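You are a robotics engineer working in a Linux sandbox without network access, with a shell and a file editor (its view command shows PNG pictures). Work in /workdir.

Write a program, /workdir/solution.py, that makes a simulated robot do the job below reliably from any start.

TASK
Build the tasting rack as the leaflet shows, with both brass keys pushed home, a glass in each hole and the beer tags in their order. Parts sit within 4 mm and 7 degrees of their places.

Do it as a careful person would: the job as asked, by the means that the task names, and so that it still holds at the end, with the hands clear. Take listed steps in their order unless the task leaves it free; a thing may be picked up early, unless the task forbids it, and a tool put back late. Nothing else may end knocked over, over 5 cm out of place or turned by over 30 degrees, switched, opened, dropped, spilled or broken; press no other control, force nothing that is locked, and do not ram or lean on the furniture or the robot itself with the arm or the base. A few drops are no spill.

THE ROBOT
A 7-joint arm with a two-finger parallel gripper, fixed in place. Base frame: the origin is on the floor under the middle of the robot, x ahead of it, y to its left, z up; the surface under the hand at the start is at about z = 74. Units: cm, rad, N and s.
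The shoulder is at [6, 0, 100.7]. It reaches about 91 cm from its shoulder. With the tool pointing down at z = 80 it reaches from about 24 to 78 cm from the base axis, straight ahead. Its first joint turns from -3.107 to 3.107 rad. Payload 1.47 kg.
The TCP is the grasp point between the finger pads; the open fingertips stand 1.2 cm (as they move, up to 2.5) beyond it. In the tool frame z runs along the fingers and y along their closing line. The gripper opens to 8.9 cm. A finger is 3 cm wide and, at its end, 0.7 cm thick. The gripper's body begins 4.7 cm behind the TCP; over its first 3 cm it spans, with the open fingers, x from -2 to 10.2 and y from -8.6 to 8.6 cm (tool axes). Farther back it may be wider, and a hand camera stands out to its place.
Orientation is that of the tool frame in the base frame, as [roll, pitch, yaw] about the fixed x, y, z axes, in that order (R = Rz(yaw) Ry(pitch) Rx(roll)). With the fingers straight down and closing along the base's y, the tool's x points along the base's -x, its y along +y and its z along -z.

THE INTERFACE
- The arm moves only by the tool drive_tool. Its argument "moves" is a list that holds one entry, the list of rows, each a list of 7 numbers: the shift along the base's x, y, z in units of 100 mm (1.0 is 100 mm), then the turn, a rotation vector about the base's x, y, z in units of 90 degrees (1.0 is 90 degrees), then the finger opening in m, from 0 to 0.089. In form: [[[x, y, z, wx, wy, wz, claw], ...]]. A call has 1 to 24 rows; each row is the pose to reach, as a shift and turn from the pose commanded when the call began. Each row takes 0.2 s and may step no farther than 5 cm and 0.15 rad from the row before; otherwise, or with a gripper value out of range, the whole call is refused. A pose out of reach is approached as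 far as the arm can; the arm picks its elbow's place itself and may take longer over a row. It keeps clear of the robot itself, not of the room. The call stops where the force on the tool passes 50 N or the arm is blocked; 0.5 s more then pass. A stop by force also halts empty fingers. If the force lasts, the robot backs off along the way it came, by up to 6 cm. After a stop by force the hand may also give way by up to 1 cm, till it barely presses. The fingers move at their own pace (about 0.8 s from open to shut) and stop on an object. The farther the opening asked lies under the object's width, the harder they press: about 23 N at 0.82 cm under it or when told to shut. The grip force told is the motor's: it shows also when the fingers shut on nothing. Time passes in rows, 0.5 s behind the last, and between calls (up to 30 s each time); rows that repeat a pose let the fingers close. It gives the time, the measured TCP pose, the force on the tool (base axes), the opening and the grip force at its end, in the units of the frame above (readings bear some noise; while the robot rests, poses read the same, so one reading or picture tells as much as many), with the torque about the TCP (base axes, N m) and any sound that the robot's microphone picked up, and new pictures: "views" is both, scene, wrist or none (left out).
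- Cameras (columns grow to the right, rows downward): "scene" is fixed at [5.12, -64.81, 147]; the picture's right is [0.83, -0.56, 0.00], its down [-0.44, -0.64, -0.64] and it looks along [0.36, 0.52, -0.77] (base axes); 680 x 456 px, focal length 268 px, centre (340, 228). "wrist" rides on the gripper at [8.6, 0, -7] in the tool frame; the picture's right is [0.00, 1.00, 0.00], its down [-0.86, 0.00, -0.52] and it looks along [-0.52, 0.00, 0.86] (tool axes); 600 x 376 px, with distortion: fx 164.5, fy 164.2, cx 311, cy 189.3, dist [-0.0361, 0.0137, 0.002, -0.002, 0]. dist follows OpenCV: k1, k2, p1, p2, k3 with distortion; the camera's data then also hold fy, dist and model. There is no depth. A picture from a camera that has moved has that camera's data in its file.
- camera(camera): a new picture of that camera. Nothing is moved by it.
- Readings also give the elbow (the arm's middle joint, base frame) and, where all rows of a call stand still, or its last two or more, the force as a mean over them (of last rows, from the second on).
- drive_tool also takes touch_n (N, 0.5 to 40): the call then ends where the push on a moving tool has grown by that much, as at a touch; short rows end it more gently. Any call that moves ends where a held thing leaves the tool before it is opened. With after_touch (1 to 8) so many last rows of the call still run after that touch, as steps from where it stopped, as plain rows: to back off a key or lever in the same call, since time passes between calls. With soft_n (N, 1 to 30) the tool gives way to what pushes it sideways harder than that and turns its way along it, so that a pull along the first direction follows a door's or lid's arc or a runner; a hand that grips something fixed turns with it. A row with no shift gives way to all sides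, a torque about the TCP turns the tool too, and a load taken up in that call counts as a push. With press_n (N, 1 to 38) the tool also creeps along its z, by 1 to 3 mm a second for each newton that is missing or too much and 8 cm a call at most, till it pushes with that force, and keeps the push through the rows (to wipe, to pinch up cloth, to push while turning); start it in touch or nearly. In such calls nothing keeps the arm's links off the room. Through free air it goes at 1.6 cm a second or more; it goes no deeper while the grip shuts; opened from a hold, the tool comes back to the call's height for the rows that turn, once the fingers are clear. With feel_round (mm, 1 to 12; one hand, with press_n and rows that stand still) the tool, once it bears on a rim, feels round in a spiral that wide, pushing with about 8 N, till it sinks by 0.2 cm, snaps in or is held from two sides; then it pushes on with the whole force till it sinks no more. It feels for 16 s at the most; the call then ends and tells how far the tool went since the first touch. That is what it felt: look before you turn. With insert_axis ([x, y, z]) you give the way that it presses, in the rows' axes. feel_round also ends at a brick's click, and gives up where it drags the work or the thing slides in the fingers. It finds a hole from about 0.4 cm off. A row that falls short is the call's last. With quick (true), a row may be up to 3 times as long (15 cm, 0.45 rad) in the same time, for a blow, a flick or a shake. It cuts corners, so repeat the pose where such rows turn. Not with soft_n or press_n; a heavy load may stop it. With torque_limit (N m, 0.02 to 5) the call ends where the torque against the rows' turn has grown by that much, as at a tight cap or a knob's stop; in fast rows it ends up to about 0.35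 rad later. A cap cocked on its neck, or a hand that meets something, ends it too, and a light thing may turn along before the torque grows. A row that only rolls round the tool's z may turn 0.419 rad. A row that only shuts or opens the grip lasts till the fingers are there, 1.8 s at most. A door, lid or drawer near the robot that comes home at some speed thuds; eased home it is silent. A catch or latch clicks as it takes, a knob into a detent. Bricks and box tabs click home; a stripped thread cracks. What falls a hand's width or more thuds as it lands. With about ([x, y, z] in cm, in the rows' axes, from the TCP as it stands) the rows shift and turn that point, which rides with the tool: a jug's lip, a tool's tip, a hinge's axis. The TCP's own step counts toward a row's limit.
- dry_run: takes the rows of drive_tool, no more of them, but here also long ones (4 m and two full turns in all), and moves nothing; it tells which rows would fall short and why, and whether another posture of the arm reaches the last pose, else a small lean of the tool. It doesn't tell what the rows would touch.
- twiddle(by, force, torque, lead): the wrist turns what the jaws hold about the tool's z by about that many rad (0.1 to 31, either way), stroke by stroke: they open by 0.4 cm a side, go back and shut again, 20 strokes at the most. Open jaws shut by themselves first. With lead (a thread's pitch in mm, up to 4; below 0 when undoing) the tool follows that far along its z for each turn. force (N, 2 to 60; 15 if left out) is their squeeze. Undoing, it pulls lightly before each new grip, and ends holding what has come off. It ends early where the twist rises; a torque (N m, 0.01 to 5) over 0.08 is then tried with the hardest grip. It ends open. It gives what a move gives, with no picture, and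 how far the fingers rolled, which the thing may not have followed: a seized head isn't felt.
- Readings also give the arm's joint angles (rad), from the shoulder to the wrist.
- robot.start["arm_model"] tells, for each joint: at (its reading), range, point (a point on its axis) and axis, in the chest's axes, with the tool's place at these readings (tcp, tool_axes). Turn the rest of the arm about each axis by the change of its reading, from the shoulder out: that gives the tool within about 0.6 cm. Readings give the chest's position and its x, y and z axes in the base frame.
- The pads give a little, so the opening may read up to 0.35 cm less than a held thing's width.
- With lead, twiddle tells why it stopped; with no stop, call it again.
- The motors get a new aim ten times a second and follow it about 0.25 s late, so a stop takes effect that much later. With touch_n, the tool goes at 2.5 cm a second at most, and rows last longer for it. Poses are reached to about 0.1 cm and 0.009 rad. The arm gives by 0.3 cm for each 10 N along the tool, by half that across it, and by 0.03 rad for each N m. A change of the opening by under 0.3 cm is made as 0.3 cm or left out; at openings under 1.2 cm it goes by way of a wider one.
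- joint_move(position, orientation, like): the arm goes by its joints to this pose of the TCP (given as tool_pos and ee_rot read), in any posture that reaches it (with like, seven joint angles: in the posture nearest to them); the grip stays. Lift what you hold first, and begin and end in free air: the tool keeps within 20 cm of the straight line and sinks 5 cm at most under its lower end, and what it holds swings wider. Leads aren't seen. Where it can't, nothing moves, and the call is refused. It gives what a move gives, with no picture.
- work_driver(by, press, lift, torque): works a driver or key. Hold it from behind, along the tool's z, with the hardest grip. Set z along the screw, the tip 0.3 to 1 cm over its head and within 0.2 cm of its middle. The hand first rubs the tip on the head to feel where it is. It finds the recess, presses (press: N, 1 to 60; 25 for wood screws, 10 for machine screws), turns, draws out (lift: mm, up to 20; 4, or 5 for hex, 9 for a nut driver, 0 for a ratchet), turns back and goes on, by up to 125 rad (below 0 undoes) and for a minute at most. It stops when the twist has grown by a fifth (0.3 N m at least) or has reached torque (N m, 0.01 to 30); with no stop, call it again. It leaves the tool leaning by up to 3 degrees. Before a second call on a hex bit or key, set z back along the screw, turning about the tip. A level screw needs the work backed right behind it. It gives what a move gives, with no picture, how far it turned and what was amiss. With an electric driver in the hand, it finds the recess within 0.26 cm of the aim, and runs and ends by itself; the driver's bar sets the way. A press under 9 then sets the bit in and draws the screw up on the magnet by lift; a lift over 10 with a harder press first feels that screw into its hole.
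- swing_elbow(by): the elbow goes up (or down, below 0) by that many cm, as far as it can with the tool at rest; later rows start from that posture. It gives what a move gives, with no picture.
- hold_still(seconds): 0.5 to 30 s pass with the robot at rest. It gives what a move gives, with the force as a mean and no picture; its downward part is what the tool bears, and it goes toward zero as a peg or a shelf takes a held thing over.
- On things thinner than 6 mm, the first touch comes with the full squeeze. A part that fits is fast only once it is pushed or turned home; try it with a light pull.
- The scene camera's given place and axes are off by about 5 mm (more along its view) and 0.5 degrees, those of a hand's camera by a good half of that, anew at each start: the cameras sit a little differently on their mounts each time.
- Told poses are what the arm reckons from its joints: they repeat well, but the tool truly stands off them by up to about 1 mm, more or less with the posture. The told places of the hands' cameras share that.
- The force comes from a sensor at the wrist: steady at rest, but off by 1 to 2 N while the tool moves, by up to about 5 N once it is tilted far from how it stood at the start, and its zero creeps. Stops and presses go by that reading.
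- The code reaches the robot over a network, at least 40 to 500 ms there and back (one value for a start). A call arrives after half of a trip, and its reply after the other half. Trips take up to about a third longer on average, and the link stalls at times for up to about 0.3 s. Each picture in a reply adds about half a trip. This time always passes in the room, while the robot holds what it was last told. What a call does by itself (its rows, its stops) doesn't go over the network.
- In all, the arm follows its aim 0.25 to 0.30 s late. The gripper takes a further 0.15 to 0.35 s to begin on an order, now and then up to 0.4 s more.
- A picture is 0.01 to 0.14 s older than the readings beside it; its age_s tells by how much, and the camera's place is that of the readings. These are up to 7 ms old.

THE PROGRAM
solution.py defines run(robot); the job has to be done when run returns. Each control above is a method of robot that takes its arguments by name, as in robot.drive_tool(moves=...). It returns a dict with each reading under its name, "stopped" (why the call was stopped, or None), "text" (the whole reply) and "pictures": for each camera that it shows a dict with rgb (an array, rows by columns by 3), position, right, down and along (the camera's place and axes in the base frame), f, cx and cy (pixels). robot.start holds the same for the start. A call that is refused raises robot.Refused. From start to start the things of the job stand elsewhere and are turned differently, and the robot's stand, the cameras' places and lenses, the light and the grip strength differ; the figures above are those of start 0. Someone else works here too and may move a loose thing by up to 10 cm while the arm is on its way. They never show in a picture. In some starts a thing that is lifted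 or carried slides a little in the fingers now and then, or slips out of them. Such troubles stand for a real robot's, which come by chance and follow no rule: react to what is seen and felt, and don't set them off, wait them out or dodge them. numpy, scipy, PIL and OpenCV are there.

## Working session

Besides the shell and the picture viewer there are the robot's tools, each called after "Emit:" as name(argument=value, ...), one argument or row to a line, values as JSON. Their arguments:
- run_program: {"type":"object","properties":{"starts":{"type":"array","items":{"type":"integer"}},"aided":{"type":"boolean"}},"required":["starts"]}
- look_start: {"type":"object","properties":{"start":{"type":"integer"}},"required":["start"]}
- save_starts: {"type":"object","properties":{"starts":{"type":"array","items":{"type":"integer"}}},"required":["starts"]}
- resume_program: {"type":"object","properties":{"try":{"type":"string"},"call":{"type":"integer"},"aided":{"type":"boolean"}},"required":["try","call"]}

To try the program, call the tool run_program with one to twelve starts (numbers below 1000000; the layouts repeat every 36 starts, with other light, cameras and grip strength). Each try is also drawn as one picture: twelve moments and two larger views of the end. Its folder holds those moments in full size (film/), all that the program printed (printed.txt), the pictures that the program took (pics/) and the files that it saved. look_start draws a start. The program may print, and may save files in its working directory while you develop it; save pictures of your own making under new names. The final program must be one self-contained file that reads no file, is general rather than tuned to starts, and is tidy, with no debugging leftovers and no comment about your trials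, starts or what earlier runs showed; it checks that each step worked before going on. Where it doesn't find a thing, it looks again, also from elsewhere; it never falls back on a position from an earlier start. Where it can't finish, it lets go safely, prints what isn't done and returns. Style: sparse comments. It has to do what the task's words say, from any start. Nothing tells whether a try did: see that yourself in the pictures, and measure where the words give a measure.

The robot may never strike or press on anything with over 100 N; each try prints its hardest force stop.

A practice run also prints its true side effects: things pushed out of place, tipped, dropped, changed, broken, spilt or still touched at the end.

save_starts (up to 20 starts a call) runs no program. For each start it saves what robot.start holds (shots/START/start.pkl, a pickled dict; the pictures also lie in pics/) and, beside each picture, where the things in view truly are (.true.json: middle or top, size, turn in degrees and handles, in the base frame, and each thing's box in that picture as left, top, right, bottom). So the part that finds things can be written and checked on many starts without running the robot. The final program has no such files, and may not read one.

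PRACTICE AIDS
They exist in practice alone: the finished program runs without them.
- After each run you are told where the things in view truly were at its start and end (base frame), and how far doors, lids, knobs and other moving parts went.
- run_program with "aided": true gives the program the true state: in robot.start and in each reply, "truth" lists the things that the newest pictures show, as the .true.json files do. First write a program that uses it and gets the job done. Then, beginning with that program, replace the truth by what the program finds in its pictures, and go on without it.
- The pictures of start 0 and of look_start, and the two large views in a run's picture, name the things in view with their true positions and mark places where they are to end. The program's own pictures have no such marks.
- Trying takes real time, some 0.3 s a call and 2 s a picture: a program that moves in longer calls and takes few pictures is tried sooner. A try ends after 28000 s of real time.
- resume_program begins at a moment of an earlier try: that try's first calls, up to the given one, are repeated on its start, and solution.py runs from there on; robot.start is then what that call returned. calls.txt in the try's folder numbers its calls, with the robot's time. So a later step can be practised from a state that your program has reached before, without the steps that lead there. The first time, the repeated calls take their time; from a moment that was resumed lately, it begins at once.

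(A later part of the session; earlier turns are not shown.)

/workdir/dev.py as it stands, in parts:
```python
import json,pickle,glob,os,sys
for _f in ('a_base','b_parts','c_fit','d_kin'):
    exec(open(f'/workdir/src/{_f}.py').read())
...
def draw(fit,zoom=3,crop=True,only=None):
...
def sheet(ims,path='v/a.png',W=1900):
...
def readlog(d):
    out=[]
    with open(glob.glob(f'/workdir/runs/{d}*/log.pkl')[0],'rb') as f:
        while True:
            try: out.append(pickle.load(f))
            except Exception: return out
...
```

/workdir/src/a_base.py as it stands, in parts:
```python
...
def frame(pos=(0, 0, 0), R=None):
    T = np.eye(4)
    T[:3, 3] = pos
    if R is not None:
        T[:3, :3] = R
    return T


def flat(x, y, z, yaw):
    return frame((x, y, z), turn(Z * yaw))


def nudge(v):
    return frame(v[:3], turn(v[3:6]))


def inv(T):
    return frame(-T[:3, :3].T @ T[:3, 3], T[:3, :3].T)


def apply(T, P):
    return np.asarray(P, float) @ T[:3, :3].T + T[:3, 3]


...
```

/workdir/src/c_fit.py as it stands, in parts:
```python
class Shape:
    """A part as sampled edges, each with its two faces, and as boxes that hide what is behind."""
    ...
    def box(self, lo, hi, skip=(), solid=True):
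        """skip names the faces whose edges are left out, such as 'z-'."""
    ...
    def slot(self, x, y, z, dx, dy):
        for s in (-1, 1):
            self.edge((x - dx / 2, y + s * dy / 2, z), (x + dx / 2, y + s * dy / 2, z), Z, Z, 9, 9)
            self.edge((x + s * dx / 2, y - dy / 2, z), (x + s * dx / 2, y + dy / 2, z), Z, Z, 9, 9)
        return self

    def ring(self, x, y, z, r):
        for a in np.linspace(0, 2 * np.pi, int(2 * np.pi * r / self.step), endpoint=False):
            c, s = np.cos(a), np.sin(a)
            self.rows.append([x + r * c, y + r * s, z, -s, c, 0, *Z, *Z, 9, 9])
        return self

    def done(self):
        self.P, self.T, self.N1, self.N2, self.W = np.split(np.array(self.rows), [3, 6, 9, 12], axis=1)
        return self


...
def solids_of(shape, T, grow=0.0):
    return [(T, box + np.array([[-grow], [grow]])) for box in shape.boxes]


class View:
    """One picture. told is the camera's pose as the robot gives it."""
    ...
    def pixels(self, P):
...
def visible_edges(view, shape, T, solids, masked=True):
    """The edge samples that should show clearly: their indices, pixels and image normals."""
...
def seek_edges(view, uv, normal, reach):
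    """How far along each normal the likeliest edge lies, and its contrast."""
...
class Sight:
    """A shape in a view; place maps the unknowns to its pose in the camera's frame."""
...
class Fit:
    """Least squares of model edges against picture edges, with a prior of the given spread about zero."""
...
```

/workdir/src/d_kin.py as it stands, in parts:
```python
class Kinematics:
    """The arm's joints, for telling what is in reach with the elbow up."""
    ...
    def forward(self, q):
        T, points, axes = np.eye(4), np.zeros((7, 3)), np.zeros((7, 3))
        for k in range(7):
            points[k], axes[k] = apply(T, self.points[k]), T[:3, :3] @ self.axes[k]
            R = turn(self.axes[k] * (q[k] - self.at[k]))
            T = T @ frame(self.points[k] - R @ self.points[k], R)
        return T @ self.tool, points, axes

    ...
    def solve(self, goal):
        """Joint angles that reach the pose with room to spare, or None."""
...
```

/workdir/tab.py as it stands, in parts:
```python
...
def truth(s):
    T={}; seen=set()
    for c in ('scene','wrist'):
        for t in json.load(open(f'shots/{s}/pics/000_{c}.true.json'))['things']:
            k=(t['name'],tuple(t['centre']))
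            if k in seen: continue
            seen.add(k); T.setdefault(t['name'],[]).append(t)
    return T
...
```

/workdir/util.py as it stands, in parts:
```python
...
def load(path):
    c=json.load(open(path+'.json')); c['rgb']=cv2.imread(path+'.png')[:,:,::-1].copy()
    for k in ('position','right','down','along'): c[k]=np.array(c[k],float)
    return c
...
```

```bash
cd /workdir && cat > src/c2_shapes.py <<'EOF'


def paddle_shape():
    s = Shape(0.6).box((-19.6, -6, -2.1), (19.6, 6, 0), skip=["z-"])
    s.boxes.append(np.array([(19.6, -1.9, -2.1), (26.2, 1.9, 0)]))
    s.step = 0.25
    for x in (-LEG_X, LEG_X):
        s.slot(x, ROW_Y, 0, 1.3, 3.7)
    for x in PLACES_X:
        s.slot(x, TAG_Y, 0, 4.7, 0.8)
    return s.done()


def deck_shape():
    s = Shape(0.6).box((-19.8, -3, -1.2), (19.8, 3, 0), skip=["z-"])
    s.step = 0.25
    for x in (-LEG_X, LEG_X):
        s.slot(x, 0, 0, 1.34, 3.1)
    s.step = 0.5
    for x in PLACES_X:
        s.ring(x, 0, 0, 2.44)
    return s.done()


LEG_X, ROW_Y, TAG_Y, PLACES_X = 17.4, 2.0, -4.4, 6.2 * np.arange(-2, 3)
PADDLE, DECK = paddle_shape(), deck_shape()
EOF
sed -i "s/'c_fit','d_kin'/'c_fit','c2_shapes','d_kin'/" dev.py
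cat > t5.py <<'EOF'
exec(open('dev.py').read())
import time
def tr(L,name): return [t for t in L[0][3]['truth'] if t['name']==name]
def pose(t,dz=0,dx=0): return flat(t['centre'][0],t['centre'][1],t['centre'][2]+dz,np.radians(t['yaw']))@frame((dx,0,0))
for s in (0,1,2,5,6,9,14,15,16,17,18,29):
    L=readlog(f'008_start{s}/'[:-1]+'/../008_start%d'%s) if 0 else None
    L=[]
    with open(f'runs/008_start{s}/log.pkl','rb') as f:
        while True:
            try: L.append(pickle.load(f))
            except Exception: break
    V=[View(o['pictures']['wrist'],8.89) for n,name,kw,o,dt in L if 'wrist' in o.get('pictures',{})]
    Tp=pose(tr(L,'flight paddle')[0],1.0,-3.3); Tp[2,3]=76.1
    Td=pose(tr(L,'glass deck')[0]); Td[2,3]=75.2
    def run(V):
        mk=lambda v,T,o:(lambda x: inv(v.told@nudge(x[:6]))@T@flat(x[o],x[o+1],x[6],x[o+2]))
        S=[Sight(v,PADDLE,mk(v,Tp,7)) for v in V]+[Sight(v,DECK,mk(v,Td,10)) for v in V]
        return Fit(S,[.3]*3+[.008]*3+[.3]+[1,1,.1]*2,reaches=(5,4,3,2,1.5,1.5))
    t=time.time(); f=run(V); 
    sc=np.r_[[10]*3,[1000]*3,10,10,10,1000,10,10,1000]
    np.set_printoptions(precision=1,formatter={'float':lambda x:'%5.1f'%x})
    print(s,f.x*sc,'%.2f %.1fs'%(f.share,time.time()-t))
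    for sub in (V[:-3],V[-3:],[V[0],V[1],V[3]]):
        g=run(sub); print('     ',((g.x-f.x)*sc)[:10],(g.error*sc)[:7])
EOF
python3 t5.py
```

```text
0 [  0.6  -1.8  -1.0  -3.3   0.3  -8.1  -0.3  -0.9  -0.3   3.0   0.4  -0.6   8.1] 0.99 1.3s
      [  0.9   0.7   0.6   2.0  -1.7  -0.3  -0.6   0.2   0.2  -0.2] [  0.4   0.6   1.2   1.1   0.9   0.7   1.2]
      [  0.7  -0.1  -0.2  -0.4  -4.0   5.0   0.2   0.5   0.2  -6.4] [  0.7   1.1   1.8   0.8   4.0   6.6   2.1]
      [  0.8   0.8   1.2   2.7  -1.3  -1.8  -1.1   0.3   0.2   1.4] [  0.4   0.8   1.9   1.2   1.0   1.7   1.9]
1 [  2.4   1.0  -1.6  -4.4  -8.0   5.0  -0.6   0.9  -0.2   8.9   0.6   0.2   2.7] 0.99 1.5s
      [  0.7   0.4   1.5   1.5  -1.0   0.3  -1.3   0.4   0.1  -0.2] [  0.3   0.6   1.1   1.0   0.5   0.4   1.1]
      [ -0.7  -0.1   0.7   1.4   4.4  -8.0  -0.8  -0.8  -0.1   9.1] [  0.7   1.1   1.8   0.9   4.0   6.6   2.1]
      [  0.0   0.7   1.5   1.7   0.3  -1.4  -1.4   0.1  -0.1   2.1] [  0.6   0.9   1.8   1.6   1.0   1.3   1.9]
2 [ -3.5  -2.8  -3.2   3.7   2.1  -1.2   0.2   0.7  -0.7  -6.4  -0.6   0.1  -7.3] 0.96 1.2s
      [  0.3   0.0  -1.0  -0.2  -0.1   0.2   0.8  -0.2   0.1   0.3] [  0.3   0.6   1.1   1.0   0.5   0.5   1.2]
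      [  1.0  -0.1   1.2   1.6  -4.9   1.0  -0.5  -0.5   0.3  -1.9] [  0.7   1.1   1.8   0.9   4.0   6.6   2.1]
      [  0.8  -0.9   1.7  -0.3  -0.1  -5.8  -1.2  -0.4  -0.6   6.7] [  0.8   0.9   2.1   1.5   1.7   3.0   2.1]
5 [ -0.2   3.0  -7.0   2.5   1.4  -1.7   0.2  -0.9  -0.5  -2.2  -0.6  -0.3   4.8] 0.99 1.2s
      [  1.0  -0.4   3.1   0.6  -1.1   1.3  -3.1   0.7   0.7  -1.2] [  0.3   0.5   0.9   0.9   0.5   0.4   1.0]
      [  0.4  -2.1   3.3  -0.2  -1.9   1.4  -3.9   0.2   0.1  -2.3] [  0.7   1.1   1.8   0.8   4.0   6.6   2.1]
      [  0.6  -1.0   4.0   0.1   0.2   1.0  -4.4   0.9   1.2  -0.6] [  0.7   0.8   1.9   1.5   1.4   1.4   1.9]
6 [ -0.6  -1.3  -5.7  -2.6  -1.8  -1.7   0.0  -0.1   0.4  -7.3   0.2   0.5  -3.7] 0.99 1.4s
      [  1.1   0.2   2.3   1.8  -1.2   0.9  -2.6   0.6   0.5  -0.7] [  0.3   0.5   0.9   0.8   0.5   0.6   1.0]
      [  0.1  -1.3   1.7  -0.8  -0.6   1.0  -2.1   0.1   0.0  -1.4] [  0.7   1.1   1.8   0.8   4.0   6.5   2.1]
      [  1.0  -0.2   2.4   1.2  -0.8   0.2  -2.6   0.7   0.5   0.2] [  0.8   0.9   2.0   1.4   1.5   1.8   2.0]
9 [  2.0   2.5   2.5  -3.2  -8.0   1.4  -0.1   0.0   0.8   1.9  -0.1   1.5   2.1] 0.99 1.3s
      [  0.1   0.4  -2.9  -0.4  -0.1   0.3   3.3  -0.0  -0.8   0.4] [  0.2   0.5   0.9   0.8   0.4   0.4   1.0]
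      [ -0.6   0.0  -0.4  -1.3   3.2  -4.9   0.6  -0.7  -0.2   5.8] [  0.7   1.1   1.8   0.7   4.0   6.5   2.1]
      [  0.3  -0.4  -0.6  -1.0  -0.1   0.2   0.9   0.4  -0.2   0.4] [  0.5   0.8   1.9   1.4   0.8   1.5   1.9]
14 [  2.9   0.1   0.0  -2.0   3.9   3.3   0.2  -0.2   0.9  -6.4   0.2   0.2   3.2] 0.99 1.4s
      [  0.5   0.4   0.6   0.9  -0.8   0.4  -0.4   0.1  -0.0  -0.3] [  0.5   0.9   1.0   1.9   1.0   0.5   1.1]
      [ -0.1  -0.1   0.1  -0.1   1.1  -2.5  -0.2  -0.2   0.0   2.5] [  0.7   1.1   1.8   1.0   4.1   6.6   2.1]
      [  0.4   0.3   0.9   1.0  -0.6   0.0  -0.6   0.1   0.1   0.2] [  0.6   1.2   1.6   2.5   1.2   1.1   1.7]
15 [ -1.5   2.8  -1.5  -0.0   1.1   2.2   0.3   0.2  -0.3   8.2   0.5  -0.0  -2.5] 0.98 1.5s
      [  0.7  -0.7  -0.1  -1.1  -0.9   0.7   0.5   0.4   0.1  -0.5] [  0.2   0.5   0.9   0.7   0.4   0.3   1.0]
      [  0.2  -1.2   0.8  -2.5  -0.5  -0.8  -1.4   0.0   0.0   0.2] [  0.7   1.1   1.8   0.8   4.1   6.6   2.1]
      [  1.2  -1.1   1.1  -1.2  -1.6   1.0  -0.7   0.6   0.6  -0.9] [  0.5   0.8   1.6   1.4   0.7   1.0   1.7]
16 [ -0.7  -0.5   0.2   0.8  -0.1  -4.2  -0.9   0.0   0.2  -0.5   0.3  -0.4   8.9] 0.96 1.2s
      [  0.2   0.9   0.4   2.0  -0.3  -0.2  -0.3  -0.0   0.0   0.3] [  0.5   0.8   1.3   1.6   1.0   0.7   1.4]
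      [  0.3   0.4  -0.5   0.6  -2.0   3.0   0.6   0.3   0.2  -3.7] [  0.7   1.1   1.8   0.9   4.0   6.6   2.1]
      [ -0.0   1.3   0.0   2.5   0.2  -1.1   0.2   0.0  -0.4   1.2] [  0.5   1.0   1.7   1.7   1.0   1.3   1.8]
17 [ -2.7   1.6  -4.4   5.8   2.5  -0.9   0.6  -1.0   0.1   2.6  -0.9   0.8  -2.5] 0.98 1.0s
      [  0.3  -0.3   1.4   1.1  -0.5  -0.5  -2.1   0.3   0.8   0.6] [  0.3   0.7   1.0   1.4   0.6   0.6   1.2]
      [  0.4  -1.9   2.0  -2.5  -2.1   3.0  -2.6   0.2   0.1  -4.1] [  0.7   1.1   1.8   0.9   4.0   6.6   2.1]
      [  1.0  -1.1   2.0  -0.3  -2.1   1.7  -3.1   0.2   0.4  -1.7] [  0.6   1.0   2.1   2.0   1.4   3.5   2.1]
18 [ -1.3   2.2   4.5  -0.9  -4.1  -4.5  -0.1  -0.2  -0.4   6.6  -0.0  -0.0   1.8] 0.99 1.3s
      [  0.5   0.2   0.5   0.4  -0.6  -0.2  -0.5  -0.2   0.0   0.6] [  0.2   0.4   0.9   0.7   0.3   0.3   1.0]
      [  0.2   0.4  -1.2  -0.9  -1.3   2.0   1.5  -0.0   0.1  -3.0] [  0.7   1.1   1.8   0.8   4.0   6.6   2.1]
      [ -0.2  -0.5  -0.0  -1.4   0.5   0.5   0.2  -0.4   0.4   0.3] [  0.4   0.7   1.6   1.2   0.6   0.7   1.6]
29 [  1.6   2.3   0.1   1.1  -0.2  -5.1  -0.3  -0.9   0.7  -0.9   0.1   0.2  -5.9] 0.98 1.0s
      [  0.5  -0.1   0.2  -0.3  -1.2   2.0  -0.2  -0.4   0.1  -2.0] [  0.5   0.7   1.4   1.2   1.3   0.8   1.5]
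      [  0.3  -0.0   0.4   0.9  -1.9   2.6  -0.4   0.4   0.0  -3.0] [  0.7   1.1   1.8   0.9   4.0   6.6   2.1]
      [  0.3  -0.0   0.1  -0.0  -0.4  -0.3  -0.2  -0.2   0.1   0.5] [  0.5   0.8   2.1   1.4   1.6   3.1   2.1]
```

```bash
cd /workdir && cat >> dev.py <<'EOF'
def readlog(d):
    out=[]
    p=f'/workdir/runs/{d}/log.pkl'
    if not os.path.exists(p): p=sorted(glob.glob(f'/workdir/runs/{d}*/log.pkl'))[0]
    with open(p,'rb') as f:
        while True:
            try: out.append(pickle.load(f))
            except Exception: return out
def pics_of(L,cam='wrist'): return {n:o['pictures'][cam] for n,name,kw,o,dt in L if isinstance(o,dict) and cam in (o.get('pictures') or {})}
def bgr(p,z=1,box=None):
    im=np.array(p['rgb'] if isinstance(p,dict) else p.rgb)[:,:,::-1].astype(np.uint8)
    if box: im=im[box[1]:box[3],box[0]:box[2]]
    return cv2.resize(im,None,fx=z,fy=z,interpolation=cv2.INTER_CUBIC)
def label(im,t):
    im=im.copy(); cv2.putText(im,str(t),(4,16),0,.55,(0,0,255),2); return im
EOF
python3 -c "
exec(open('dev.py').read())
P=pics_of(readlog('006'))
print(list(P))
sheet([label(bgr(P[n],1.55),n) for n in list(P)[:6]])
"; cat runs/006_start8/solution.py | tail -32
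```

```text
[0, 2, 4, 7, 9, 11, 13, 15, 17, 20, 23, 27, 29, 33, 36, 38, 40, 42, 44, 46, 49, 52, 56, 58, 64, 68, 72, 76]
        if w is not None: S['w']=w
        T=now(); d=(G-T)[:3,3]; r=turn_of(G@inv(T)); n=int(max(1,np.ceil(norm(d)/step),np.ceil(norm(r)/.14)))
        rows=[[*(d*k/n/10),*(r*k/n/(np.pi/2)),S['w']/100] for k in list(range(1,n+1))+[n]*hold]
        S['o']=robot.drive_tool(moves=[np.array(rows).tolist()],**kw); rep('go',G)
    def pic(c='wrist'):
        o=robot.camera(camera=c)
        if c=='wrist':
            m=inv(now())@View(o['pictures']['wrist']).told; print('   mount',m[:3,3],turn_of(inv(MOUNT)@m), list(o.keys())[:4])
    sc=View(robot.start['pictures']['scene']).told
    def show(extra):
        G=sc@frame((0,5,24),np.array([[1,0,0],[0,0,1],[0,-1,0]]))
        G=G@frame((0,0,0),turn(Z*extra)); return G
    yaw=np.radians(-75)
    jm(frame((45,10,100),DOWN)); pic()
    for pos,z,w,gy in (((49.1,32.4),82.5,3.2,yaw+np.pi/2),((55.8,27.0),79.0,2.4,yaw)):
        G=frame((*pos,z),turn(Z*gy)@DOWN)
        jm(shifted(G,Z*12)); pic()
        go(shifted(G,Z*5),w); go(shifted(G,Z*5)); pic()
        go(shifted(G,Z*5+X*.05)); pic()
        go(G,step=1.5); pic()
        go(G,0,hold=5); pic()
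        go(shifted(G,Z*3),step=.5); pic()
        go(shifted(G,Z*14)); pic()
        for e in (np.pi,np.pi/2):
            jm(show(e)); pic('scene'); pic()
        jm(shifted(G,Z*12)); go(shifted(G,Z*2)); go(shifted(G,Z*2)); pic()
        go(shifted(G,-Z*.3),step=.3,touch_n=6); pic()
        go(now(),w,hold=3); go(shifted(G,Z*12))
    for w in (0,2.5,6.5,8.9):
        jm(show(np.pi/2)); go(now(),w,hold=5); pic('scene'); pic()
    jm(show(np.pi)); pic('scene')
    print(S['o']['text'])
```

View /workdir/v/a.png

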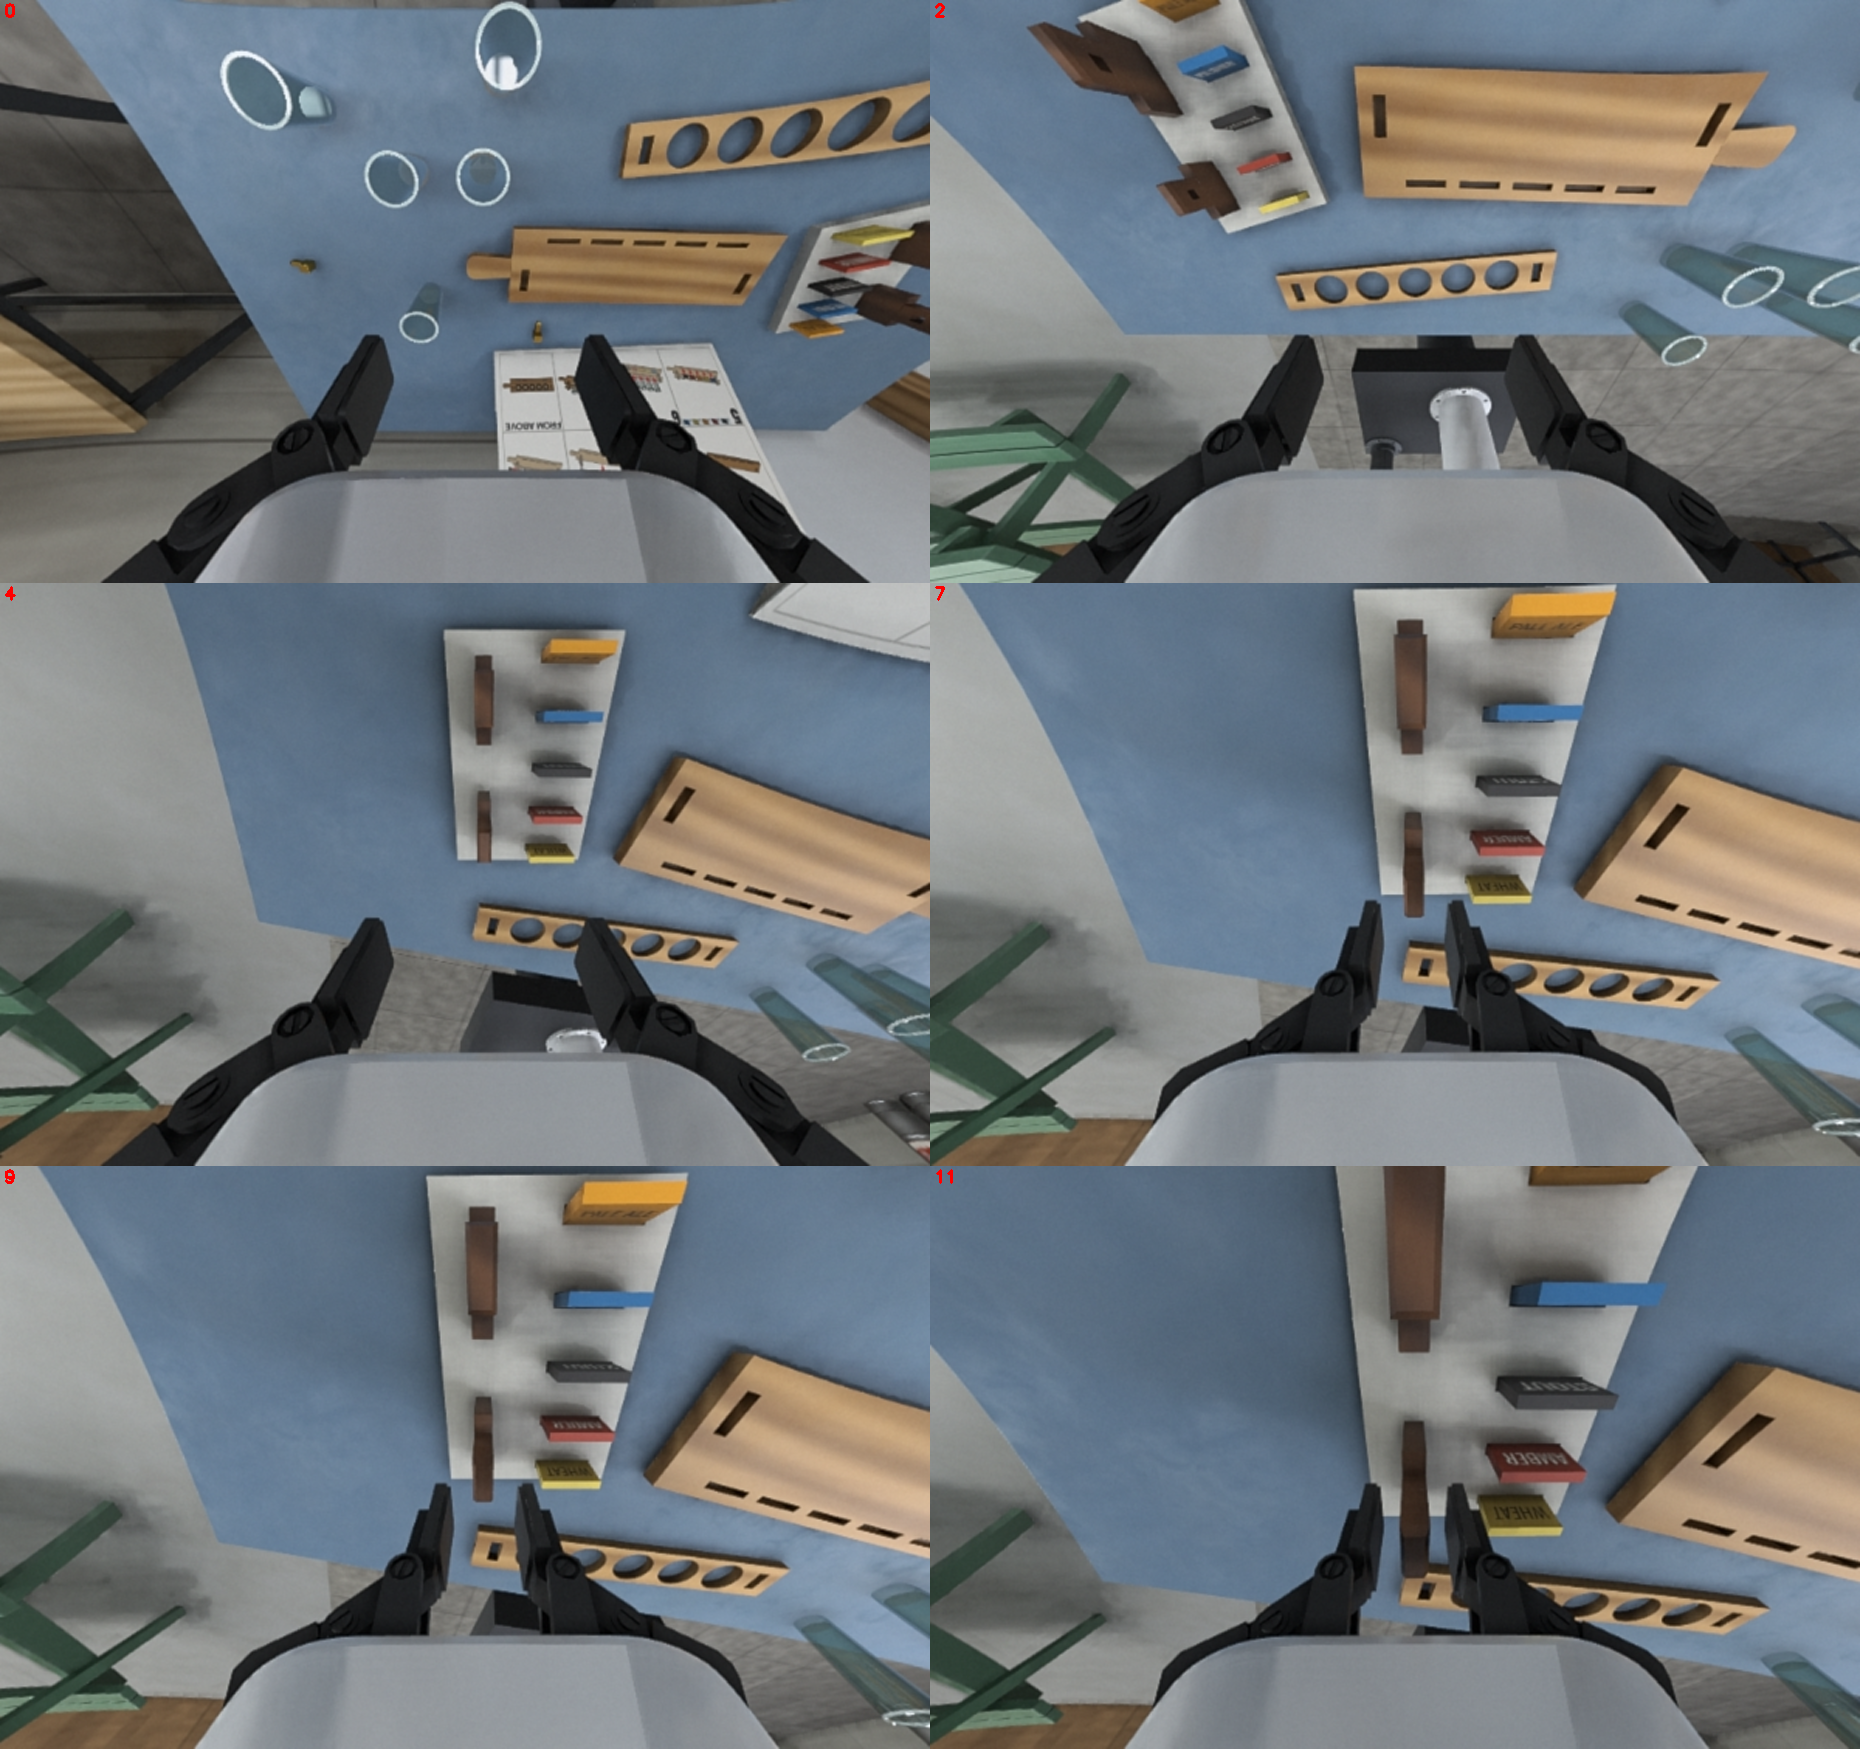

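```bash
cd /workdir && cat >> dev.py <<'EOF'
def dimfit(items,x0,spread,reaches=(4,3,2,1.5,1.5,1.2)):
    """items: (view, shape_fn(x), place(x), solids(x), masked)"""
    x=np.array(x0,float); x0=x.copy(); prior=1/np.array(spread,float)**2
    for reach in reaches:
        J,r,w,det=[],[],[],[]; cache={}
        def sh(fn,k):
            if (fn,k) not in cache: cache[fn,k]=fn(x+(np.eye(len(x))[k]*1e-5 if k>=0 else 0))
            return cache[fn,k]
        for v,fn,pl,so,ma in items:
            s=sh(fn,-1); T=pl(x); idx,uv,n=visible_edges(v,s,T,so(x),ma)
            if not len(idx): continue
            off,con=seek_edges(v,uv,n,reach); jac=np.zeros((len(idx),len(x)))
            for k in range(len(x)):
                s2=sh(fn,k)
                if len(s2.P)!=len(s.P): s2=s
                jac[:,k]=((v.pixels(apply(pl(x+np.eye(len(x))[k]*1e-5),s2.P[idx]))-uv)*n).sum(1)/1e-5
            J.append(jac); r.append(off); w.append(np.clip((con-.5)/2,0,1)); det.append((Sight(v,s,None),idx,uv,n,off,w[-1]))
        J,r,w=np.vstack(J),np.concatenate(r),np.concatenate(w); dx=np.zeros(len(x))
        for sc in np.geomspace(reach,max(.35,reach/5),6):
            W=w/(1+((r-J@dx)/sc)**2)**2; H=(J.T*W)@J+np.diag(prior); dx=np.linalg.solve(H,(J.T*W)@r-prior*(x-x0))
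        x=x+dx
    class F: pass
    f=F(); f.x=x; f.detail=det; f.error=np.sqrt(np.diag(np.linalg.inv(H))); f.share=((np.abs(r-J@dx)<.7)&(w>.1)).mean(); return f
def calib(V,Tp,Td):
    mk=lambda v,T,o:(lambda x: inv(v.told@nudge(x[:6]))@T@flat(x[o],x[o+1],x[6],x[o+2]))
    S=[Sight(v,PADDLE,mk(v,Tp,7)) for v in V]+[Sight(v,DECK,mk(v,Td,10)) for v in V]
    f=Fit(S,[.3]*3+[.008]*3+[.05]+[1,1,.1]*2,reaches=(5,4,3,2,1.5,1.5))
    for v in V: v.pose=v.told@nudge(f.x[:6])
    return f
def tr(L,name): return [t for t in L[0][3]['truth'] if t['name']==name]
def tpose(t,z,dx=0): return flat(t['centre'][0],t['centre'][1],z,np.radians(t['yaw']))@frame((dx,0,0))
def survey(s):
    L=readlog(f'008_start{s}'); V=[View(p,8.89) for p in pics_of(L).values()]
    from tab import truth
    T=truth(s)
    for t in L[0][3]['truth']:
        if not any(np.allclose(t['centre'],u['centre'],atol=.15) for u in T.get(t['name'],[])): T.setdefault(t['name'],[]).append(t)
    calib(V,tpose(T['flight paddle'][0],76.1,-3.3),tpose(T['glass deck'][0],75.2))
    return L,V,T
EOF
cat > t6.py <<'EOF'
exec(open('dev.py').read())
from tab import truth
def block(x): return Shape(.7).box((x[0],-x[2],-1.6),(x[1],x[2],0),skip=['z-']).done()
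def leg(x):
    t,w,h,tw,th=x[4:9]
    s=Shape(.3).box((-t/2,-w/2,0),(t/2,w/2,h),skip=['z-'])
    s.box((-t/2,-tw/2,h),(t/2,tw/2,th-.45),skip=['z-','z+']); 
    s.box((-t/2+x[9],-tw/2+x[9],th-.05),(t/2-x[9],tw/2-x[9],th),skip=['z-'],solid=False)
    return s.done()
def tag(x): return Shape(.3).box((-x[10]/2,-x[11]/2,0),(x[10]/2,x[11]/2,x[12]),skip=['z-']).done()
def run(V,T):
    lg=T['rack leg']; c=np.mean([t['centre'] for t in lg],0)
    B=flat(c[0],c[1],75.6,np.radians(lg[0]['yaw']))
    x0=[-3,10.5,10.5,0, 1.2,5.6,3.8,3.0,7.55,.2, 4.6,.7,3.1, 0,0,0, 5,7.15,4.2]
    sp=[1,1,1,.2, .2,.2,.3,.2,.3,.2, .2,.2,.2, .3,.3,.02, .2,.2,.1]
    base=lambda x:B@flat(x[13],x[14],x[3],x[15])
    parts=[(block,lambda x:frame())]+[(leg,lambda x,k=k:frame((0,k*x[16],0))) for k in (-1,1)]+[(tag,lambda x,k=k:frame((x[17],k*x[18],0))) for k in range(-2,3)]
    items=[]
    for v in V:
        for fn,pl in parts:
            items.append((v,fn,lambda x,v=v,pl=pl:inv(v.pose)@base(x)@pl(x),lambda x,v=v,pl=pl:[s for f2,p2 in parts if p2 is not pl for s in solids_of(f2(x),inv(v.pose)@base(x)@p2(x),-.02)],True))
    f=dimfit(items,x0,sp,(8,6,4,3,2,1.5,1.2)); print(f.x,f.share); return f
np.set_printoptions(precision=2)
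L=readlog('006'); P=pics_of(L); W={n:o.get('gripper_width') for n,a,b,o,d in L}
V=[View(P[n],w) for n,w in ((0,8.9),(2,8.9),(4,8.9),(7,3.2),(11,3.2),(33,3.2),(36,2.4),(40,2.4))]; T=truth(8)
print(calib(V,tpose(T['flight paddle'][0],76.1,-3.3),tpose(T['glass deck'][0],75.2)).x)
f=run(V,T); print(f.error); sheet(draw(f,3))
for s in (0,5,15):
    L,V,T=survey(s); run(V,T)
EOF
python3 t6.py
```

```text
[ 0.02  0.05 -0.53 -0.01 -0.   -0.   -0.01  0.02  0.13  0.   -0.01  0.09 -0.01]
[-3.01 11.   10.01 -0.    1.2   5.55  3.7   2.96  7.32  0.01  4.61  0.71  3.04  0.01  0.12  0.    4.99  7.04  4.22] 0.8179059180576631
[0.02 0.01 0.01 0.02 0.02 0.03 0.05 0.04 0.04 0.01 0.02 0.01 0.02 0.01 0.01 0.   0.01 0.01 0.  ]
[-2.98 11.12  9.99  0.02  1.06  5.53  3.74  2.99  7.45  0.12  4.71  0.73  3.15 -0.03 -0.01  0.    4.99  7.14  4.2 ] 0.9023638232271326
[-2.99 11.05 10.01 -0.01  1.16  5.58  3.73  3.01  7.58  0.17  4.73  0.67  3.17 -0.07 -0.06 -0.    5.    7.11  4.18] 0.8963531669865643
[-2.98 11.04 10.02 -0.06  1.14  5.59  3.79  3.    7.25 -0.01  4.56  0.72  3.14  0.02 -0.01 -0.    5.    7.05  4.2 ] 0.935862691960253
```

View /workdir/v/a.png

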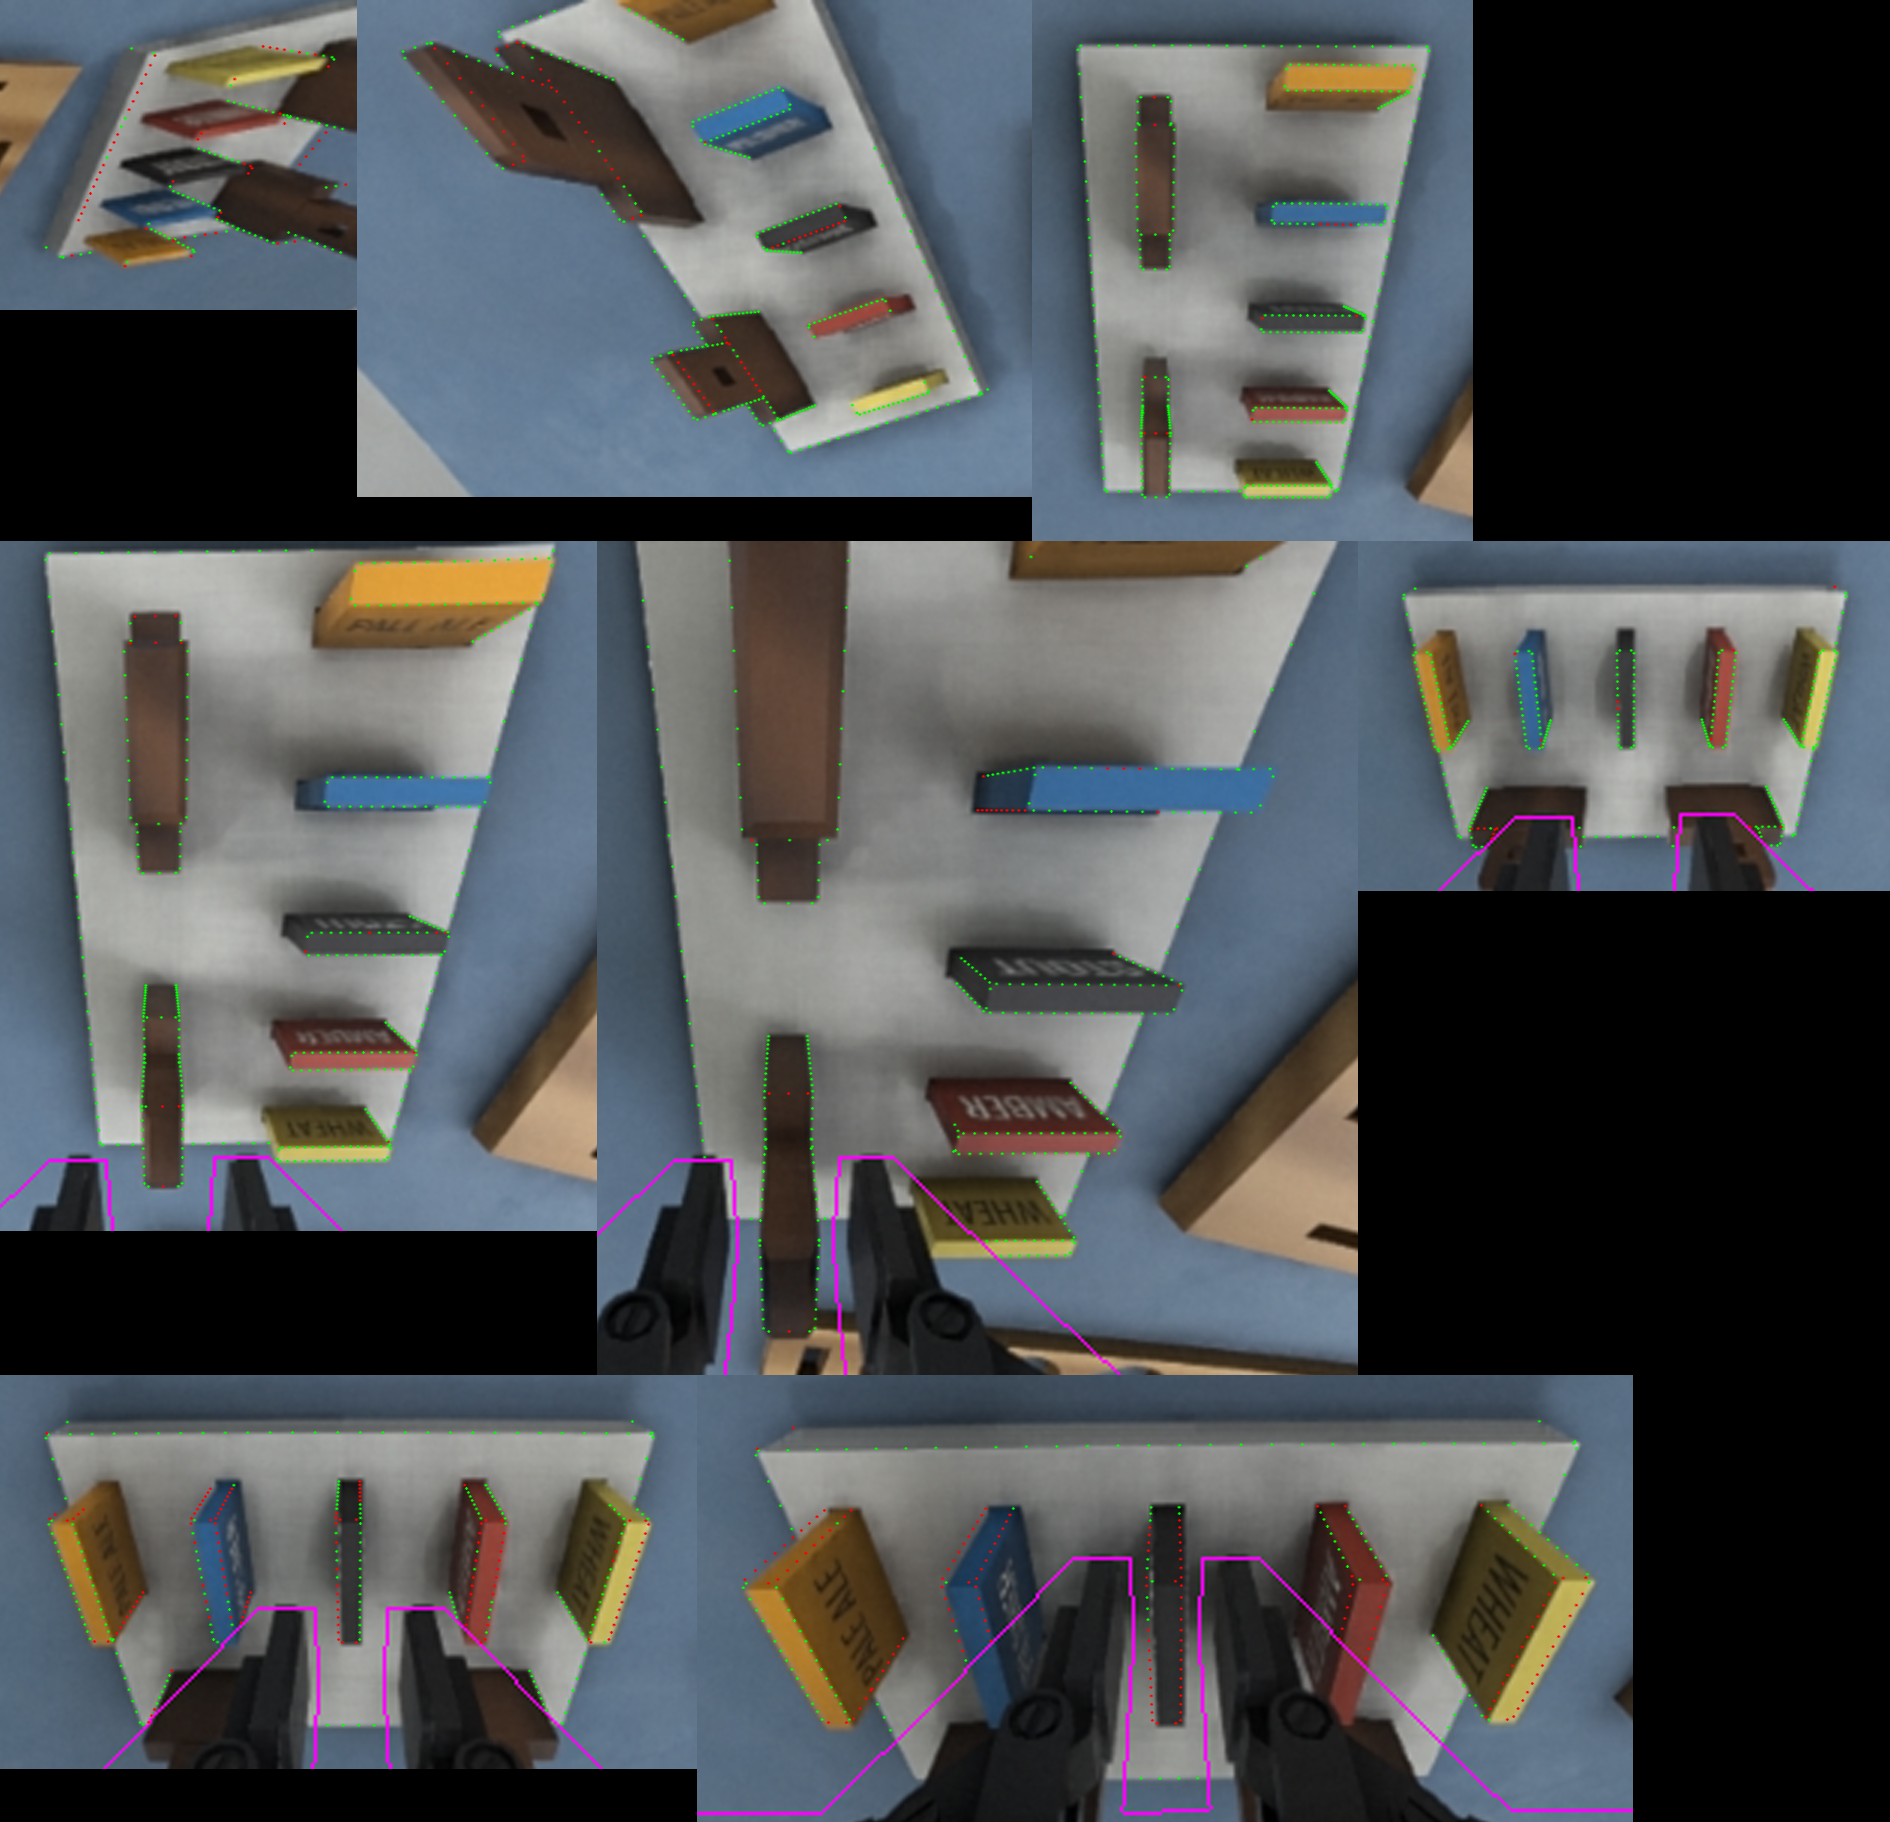

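```bash
cd /workdir && python3 -c "
exec(open('dev.py').read())
d=pickle.load(open('shots/8/start.pkl','rb')); print(d['arm_model']['range']); K=Kinematics(d); print(K.forward(np.zeros(7))); print(d.keys()); print(d['text'][-600:])
from tab import truth
for s in (0,8,15,29): 
    T=truth(s); print([ (k,v) for k,v in T.items() if k not in ('rack leg','flight glass','brass key','glass deck','flight paddle') and 'tag' not in k])
L=readlog('006'); print(L[-2][3]['text'] if 'text' in L[-2][3] else L[-2][3].keys()); print(L[12][3].keys()); print(L[12][3]['text'])
P=pics_of(readlog('008_start0')); 
fs=sorted(glob.glob('runs/005_start0/pics/*wrist.png')); print(len(fs))
sheet([label(cv2.imread(f),i) for i,f in enumerate(fs)])
"
```

```text
[[-3.05433, 3.05433], [-2.02458, 2.05949], [-3.05433, 3.05433], [-0.05236, 3.15905], [-3.05433, 3.05433], [-1.65806, 3.10669], [-3.05433, 3.05433]]
(array([[ -1.   ,  -0.   ,   0.   ,  -4.085],
       [  0.   ,  -1.   ,   0.   ,   0.007],
       [  0.   ,   0.   ,   1.   , 188.925],
       [  0.   ,   0.   ,   0.   ,   1.   ]]), array([[  6.   ,  -0.001, 100.69 ],
       [  6.   ,  -0.001, 100.69 ],
       [  5.999,  -0.006, 129.993],
       [ 11.257,  -0.002, 129.988],
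       [  3.504,   0.001, 164.236],
       [  3.504,   0.001, 164.236],
       [ -4.09 ,   0.004, 173.945]]), array([[ 0.,  0.,  1.],
       [ 0.,  1.,  0.],
       [ 0.,  0.,  1.],
       [ 0.,  1., -0.],
       [ 0.,  0.,  1.],
       [ 0.,  1., -0.],
       [ 0.,  0.,  1.]]))
dict_keys(['stopped', 'text', 'time_s', 'tool_pos', 'ee_rot', 'wrist_force', 'torque', 'gripper_width', 'grip_force', 'joint angles', 'elbow', 'chest position', 'chest axes', 'pictures', 'arm_model'])
time_s: 0.0
tool_pos: [45.64, -27.76, 103.12]
ee_rot: [-3.139, 0.002, 3.14]
wrist_force: [0.0, 0.0, 0.0]
torque: [0.0, 0.0, 0.0]
gripper_width: 8.89
grip_force: 0.0
joint angles: [-0.571, 0.014, -0.04, 1.84, 0.0, 1.285, 2.532]
elbow: [10.71, -3.19, 129.89]
chest position: [0.0, -0.0, 100.69]
chest axes: [[1.0, -0.0002, 0.0], [0.0002, 1.0, 0.0], [0.0, 0.0, 1.0]]
[]
[]
[]
[]
time_s: 86.4
tool_pos: [42.47, 35.49, 111.23]
ee_rot: [-2.407, 0.002, 0.173]
wrist_force: [0.2, 0.3, -0.1]
torque: [-0.03, 0.01, 0.03]
gripper_width: 8.89
grip_force: 0.0
joint angles: [0.494, -0.131, 0.005, 1.96, 0.766, 1.164, 0.066]
elbow: [7.21, 0.69, 130.39]
chest position: [0.0, -0.0, 100.69]
chest axes: [[1.0, 0.0, 0.0], [0.0, 1.0, 0.0], [0.0, 0.0, 1.0]]
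dict_keys(['stopped', 'text', 'time_s', 'tool_pos', 'ee_rot', 'wrist_force', 'mean force', 'torque', 'gripper_width', 'grip_force', 'joint angles', 'elbow', "joints allow a turn about the tool's z of", 'chest position', 'chest axes', 'pictures'])
time_s: 12.5
tool_pos: [49.03, 32.32, 82.49]
ee_rot: [3.14, -0.002, 0.264]
wrist_force: [0.0, -0.3, 0.1]
mean force: [0.06, -0.23, 0.1]
torque: [0.03, 0.0, 0.0]
gripper_width: 1.21
grip_force: 21.8
joint angles: [0.597, 0.403, 0.052, 1.944, -0.031, 0.794, 0.403]
elbow: [19.3, 9.41, 125.58]
joints allow a turn about the tool's z of: [3.316, -4.014]
chest position: [0.0, -0.0, 100.69]
chest axes: [[1.0, 0.0, 0.0], [0.0, 1.0, 0.0], [0.0, 0.0, 1.0]]
17
```

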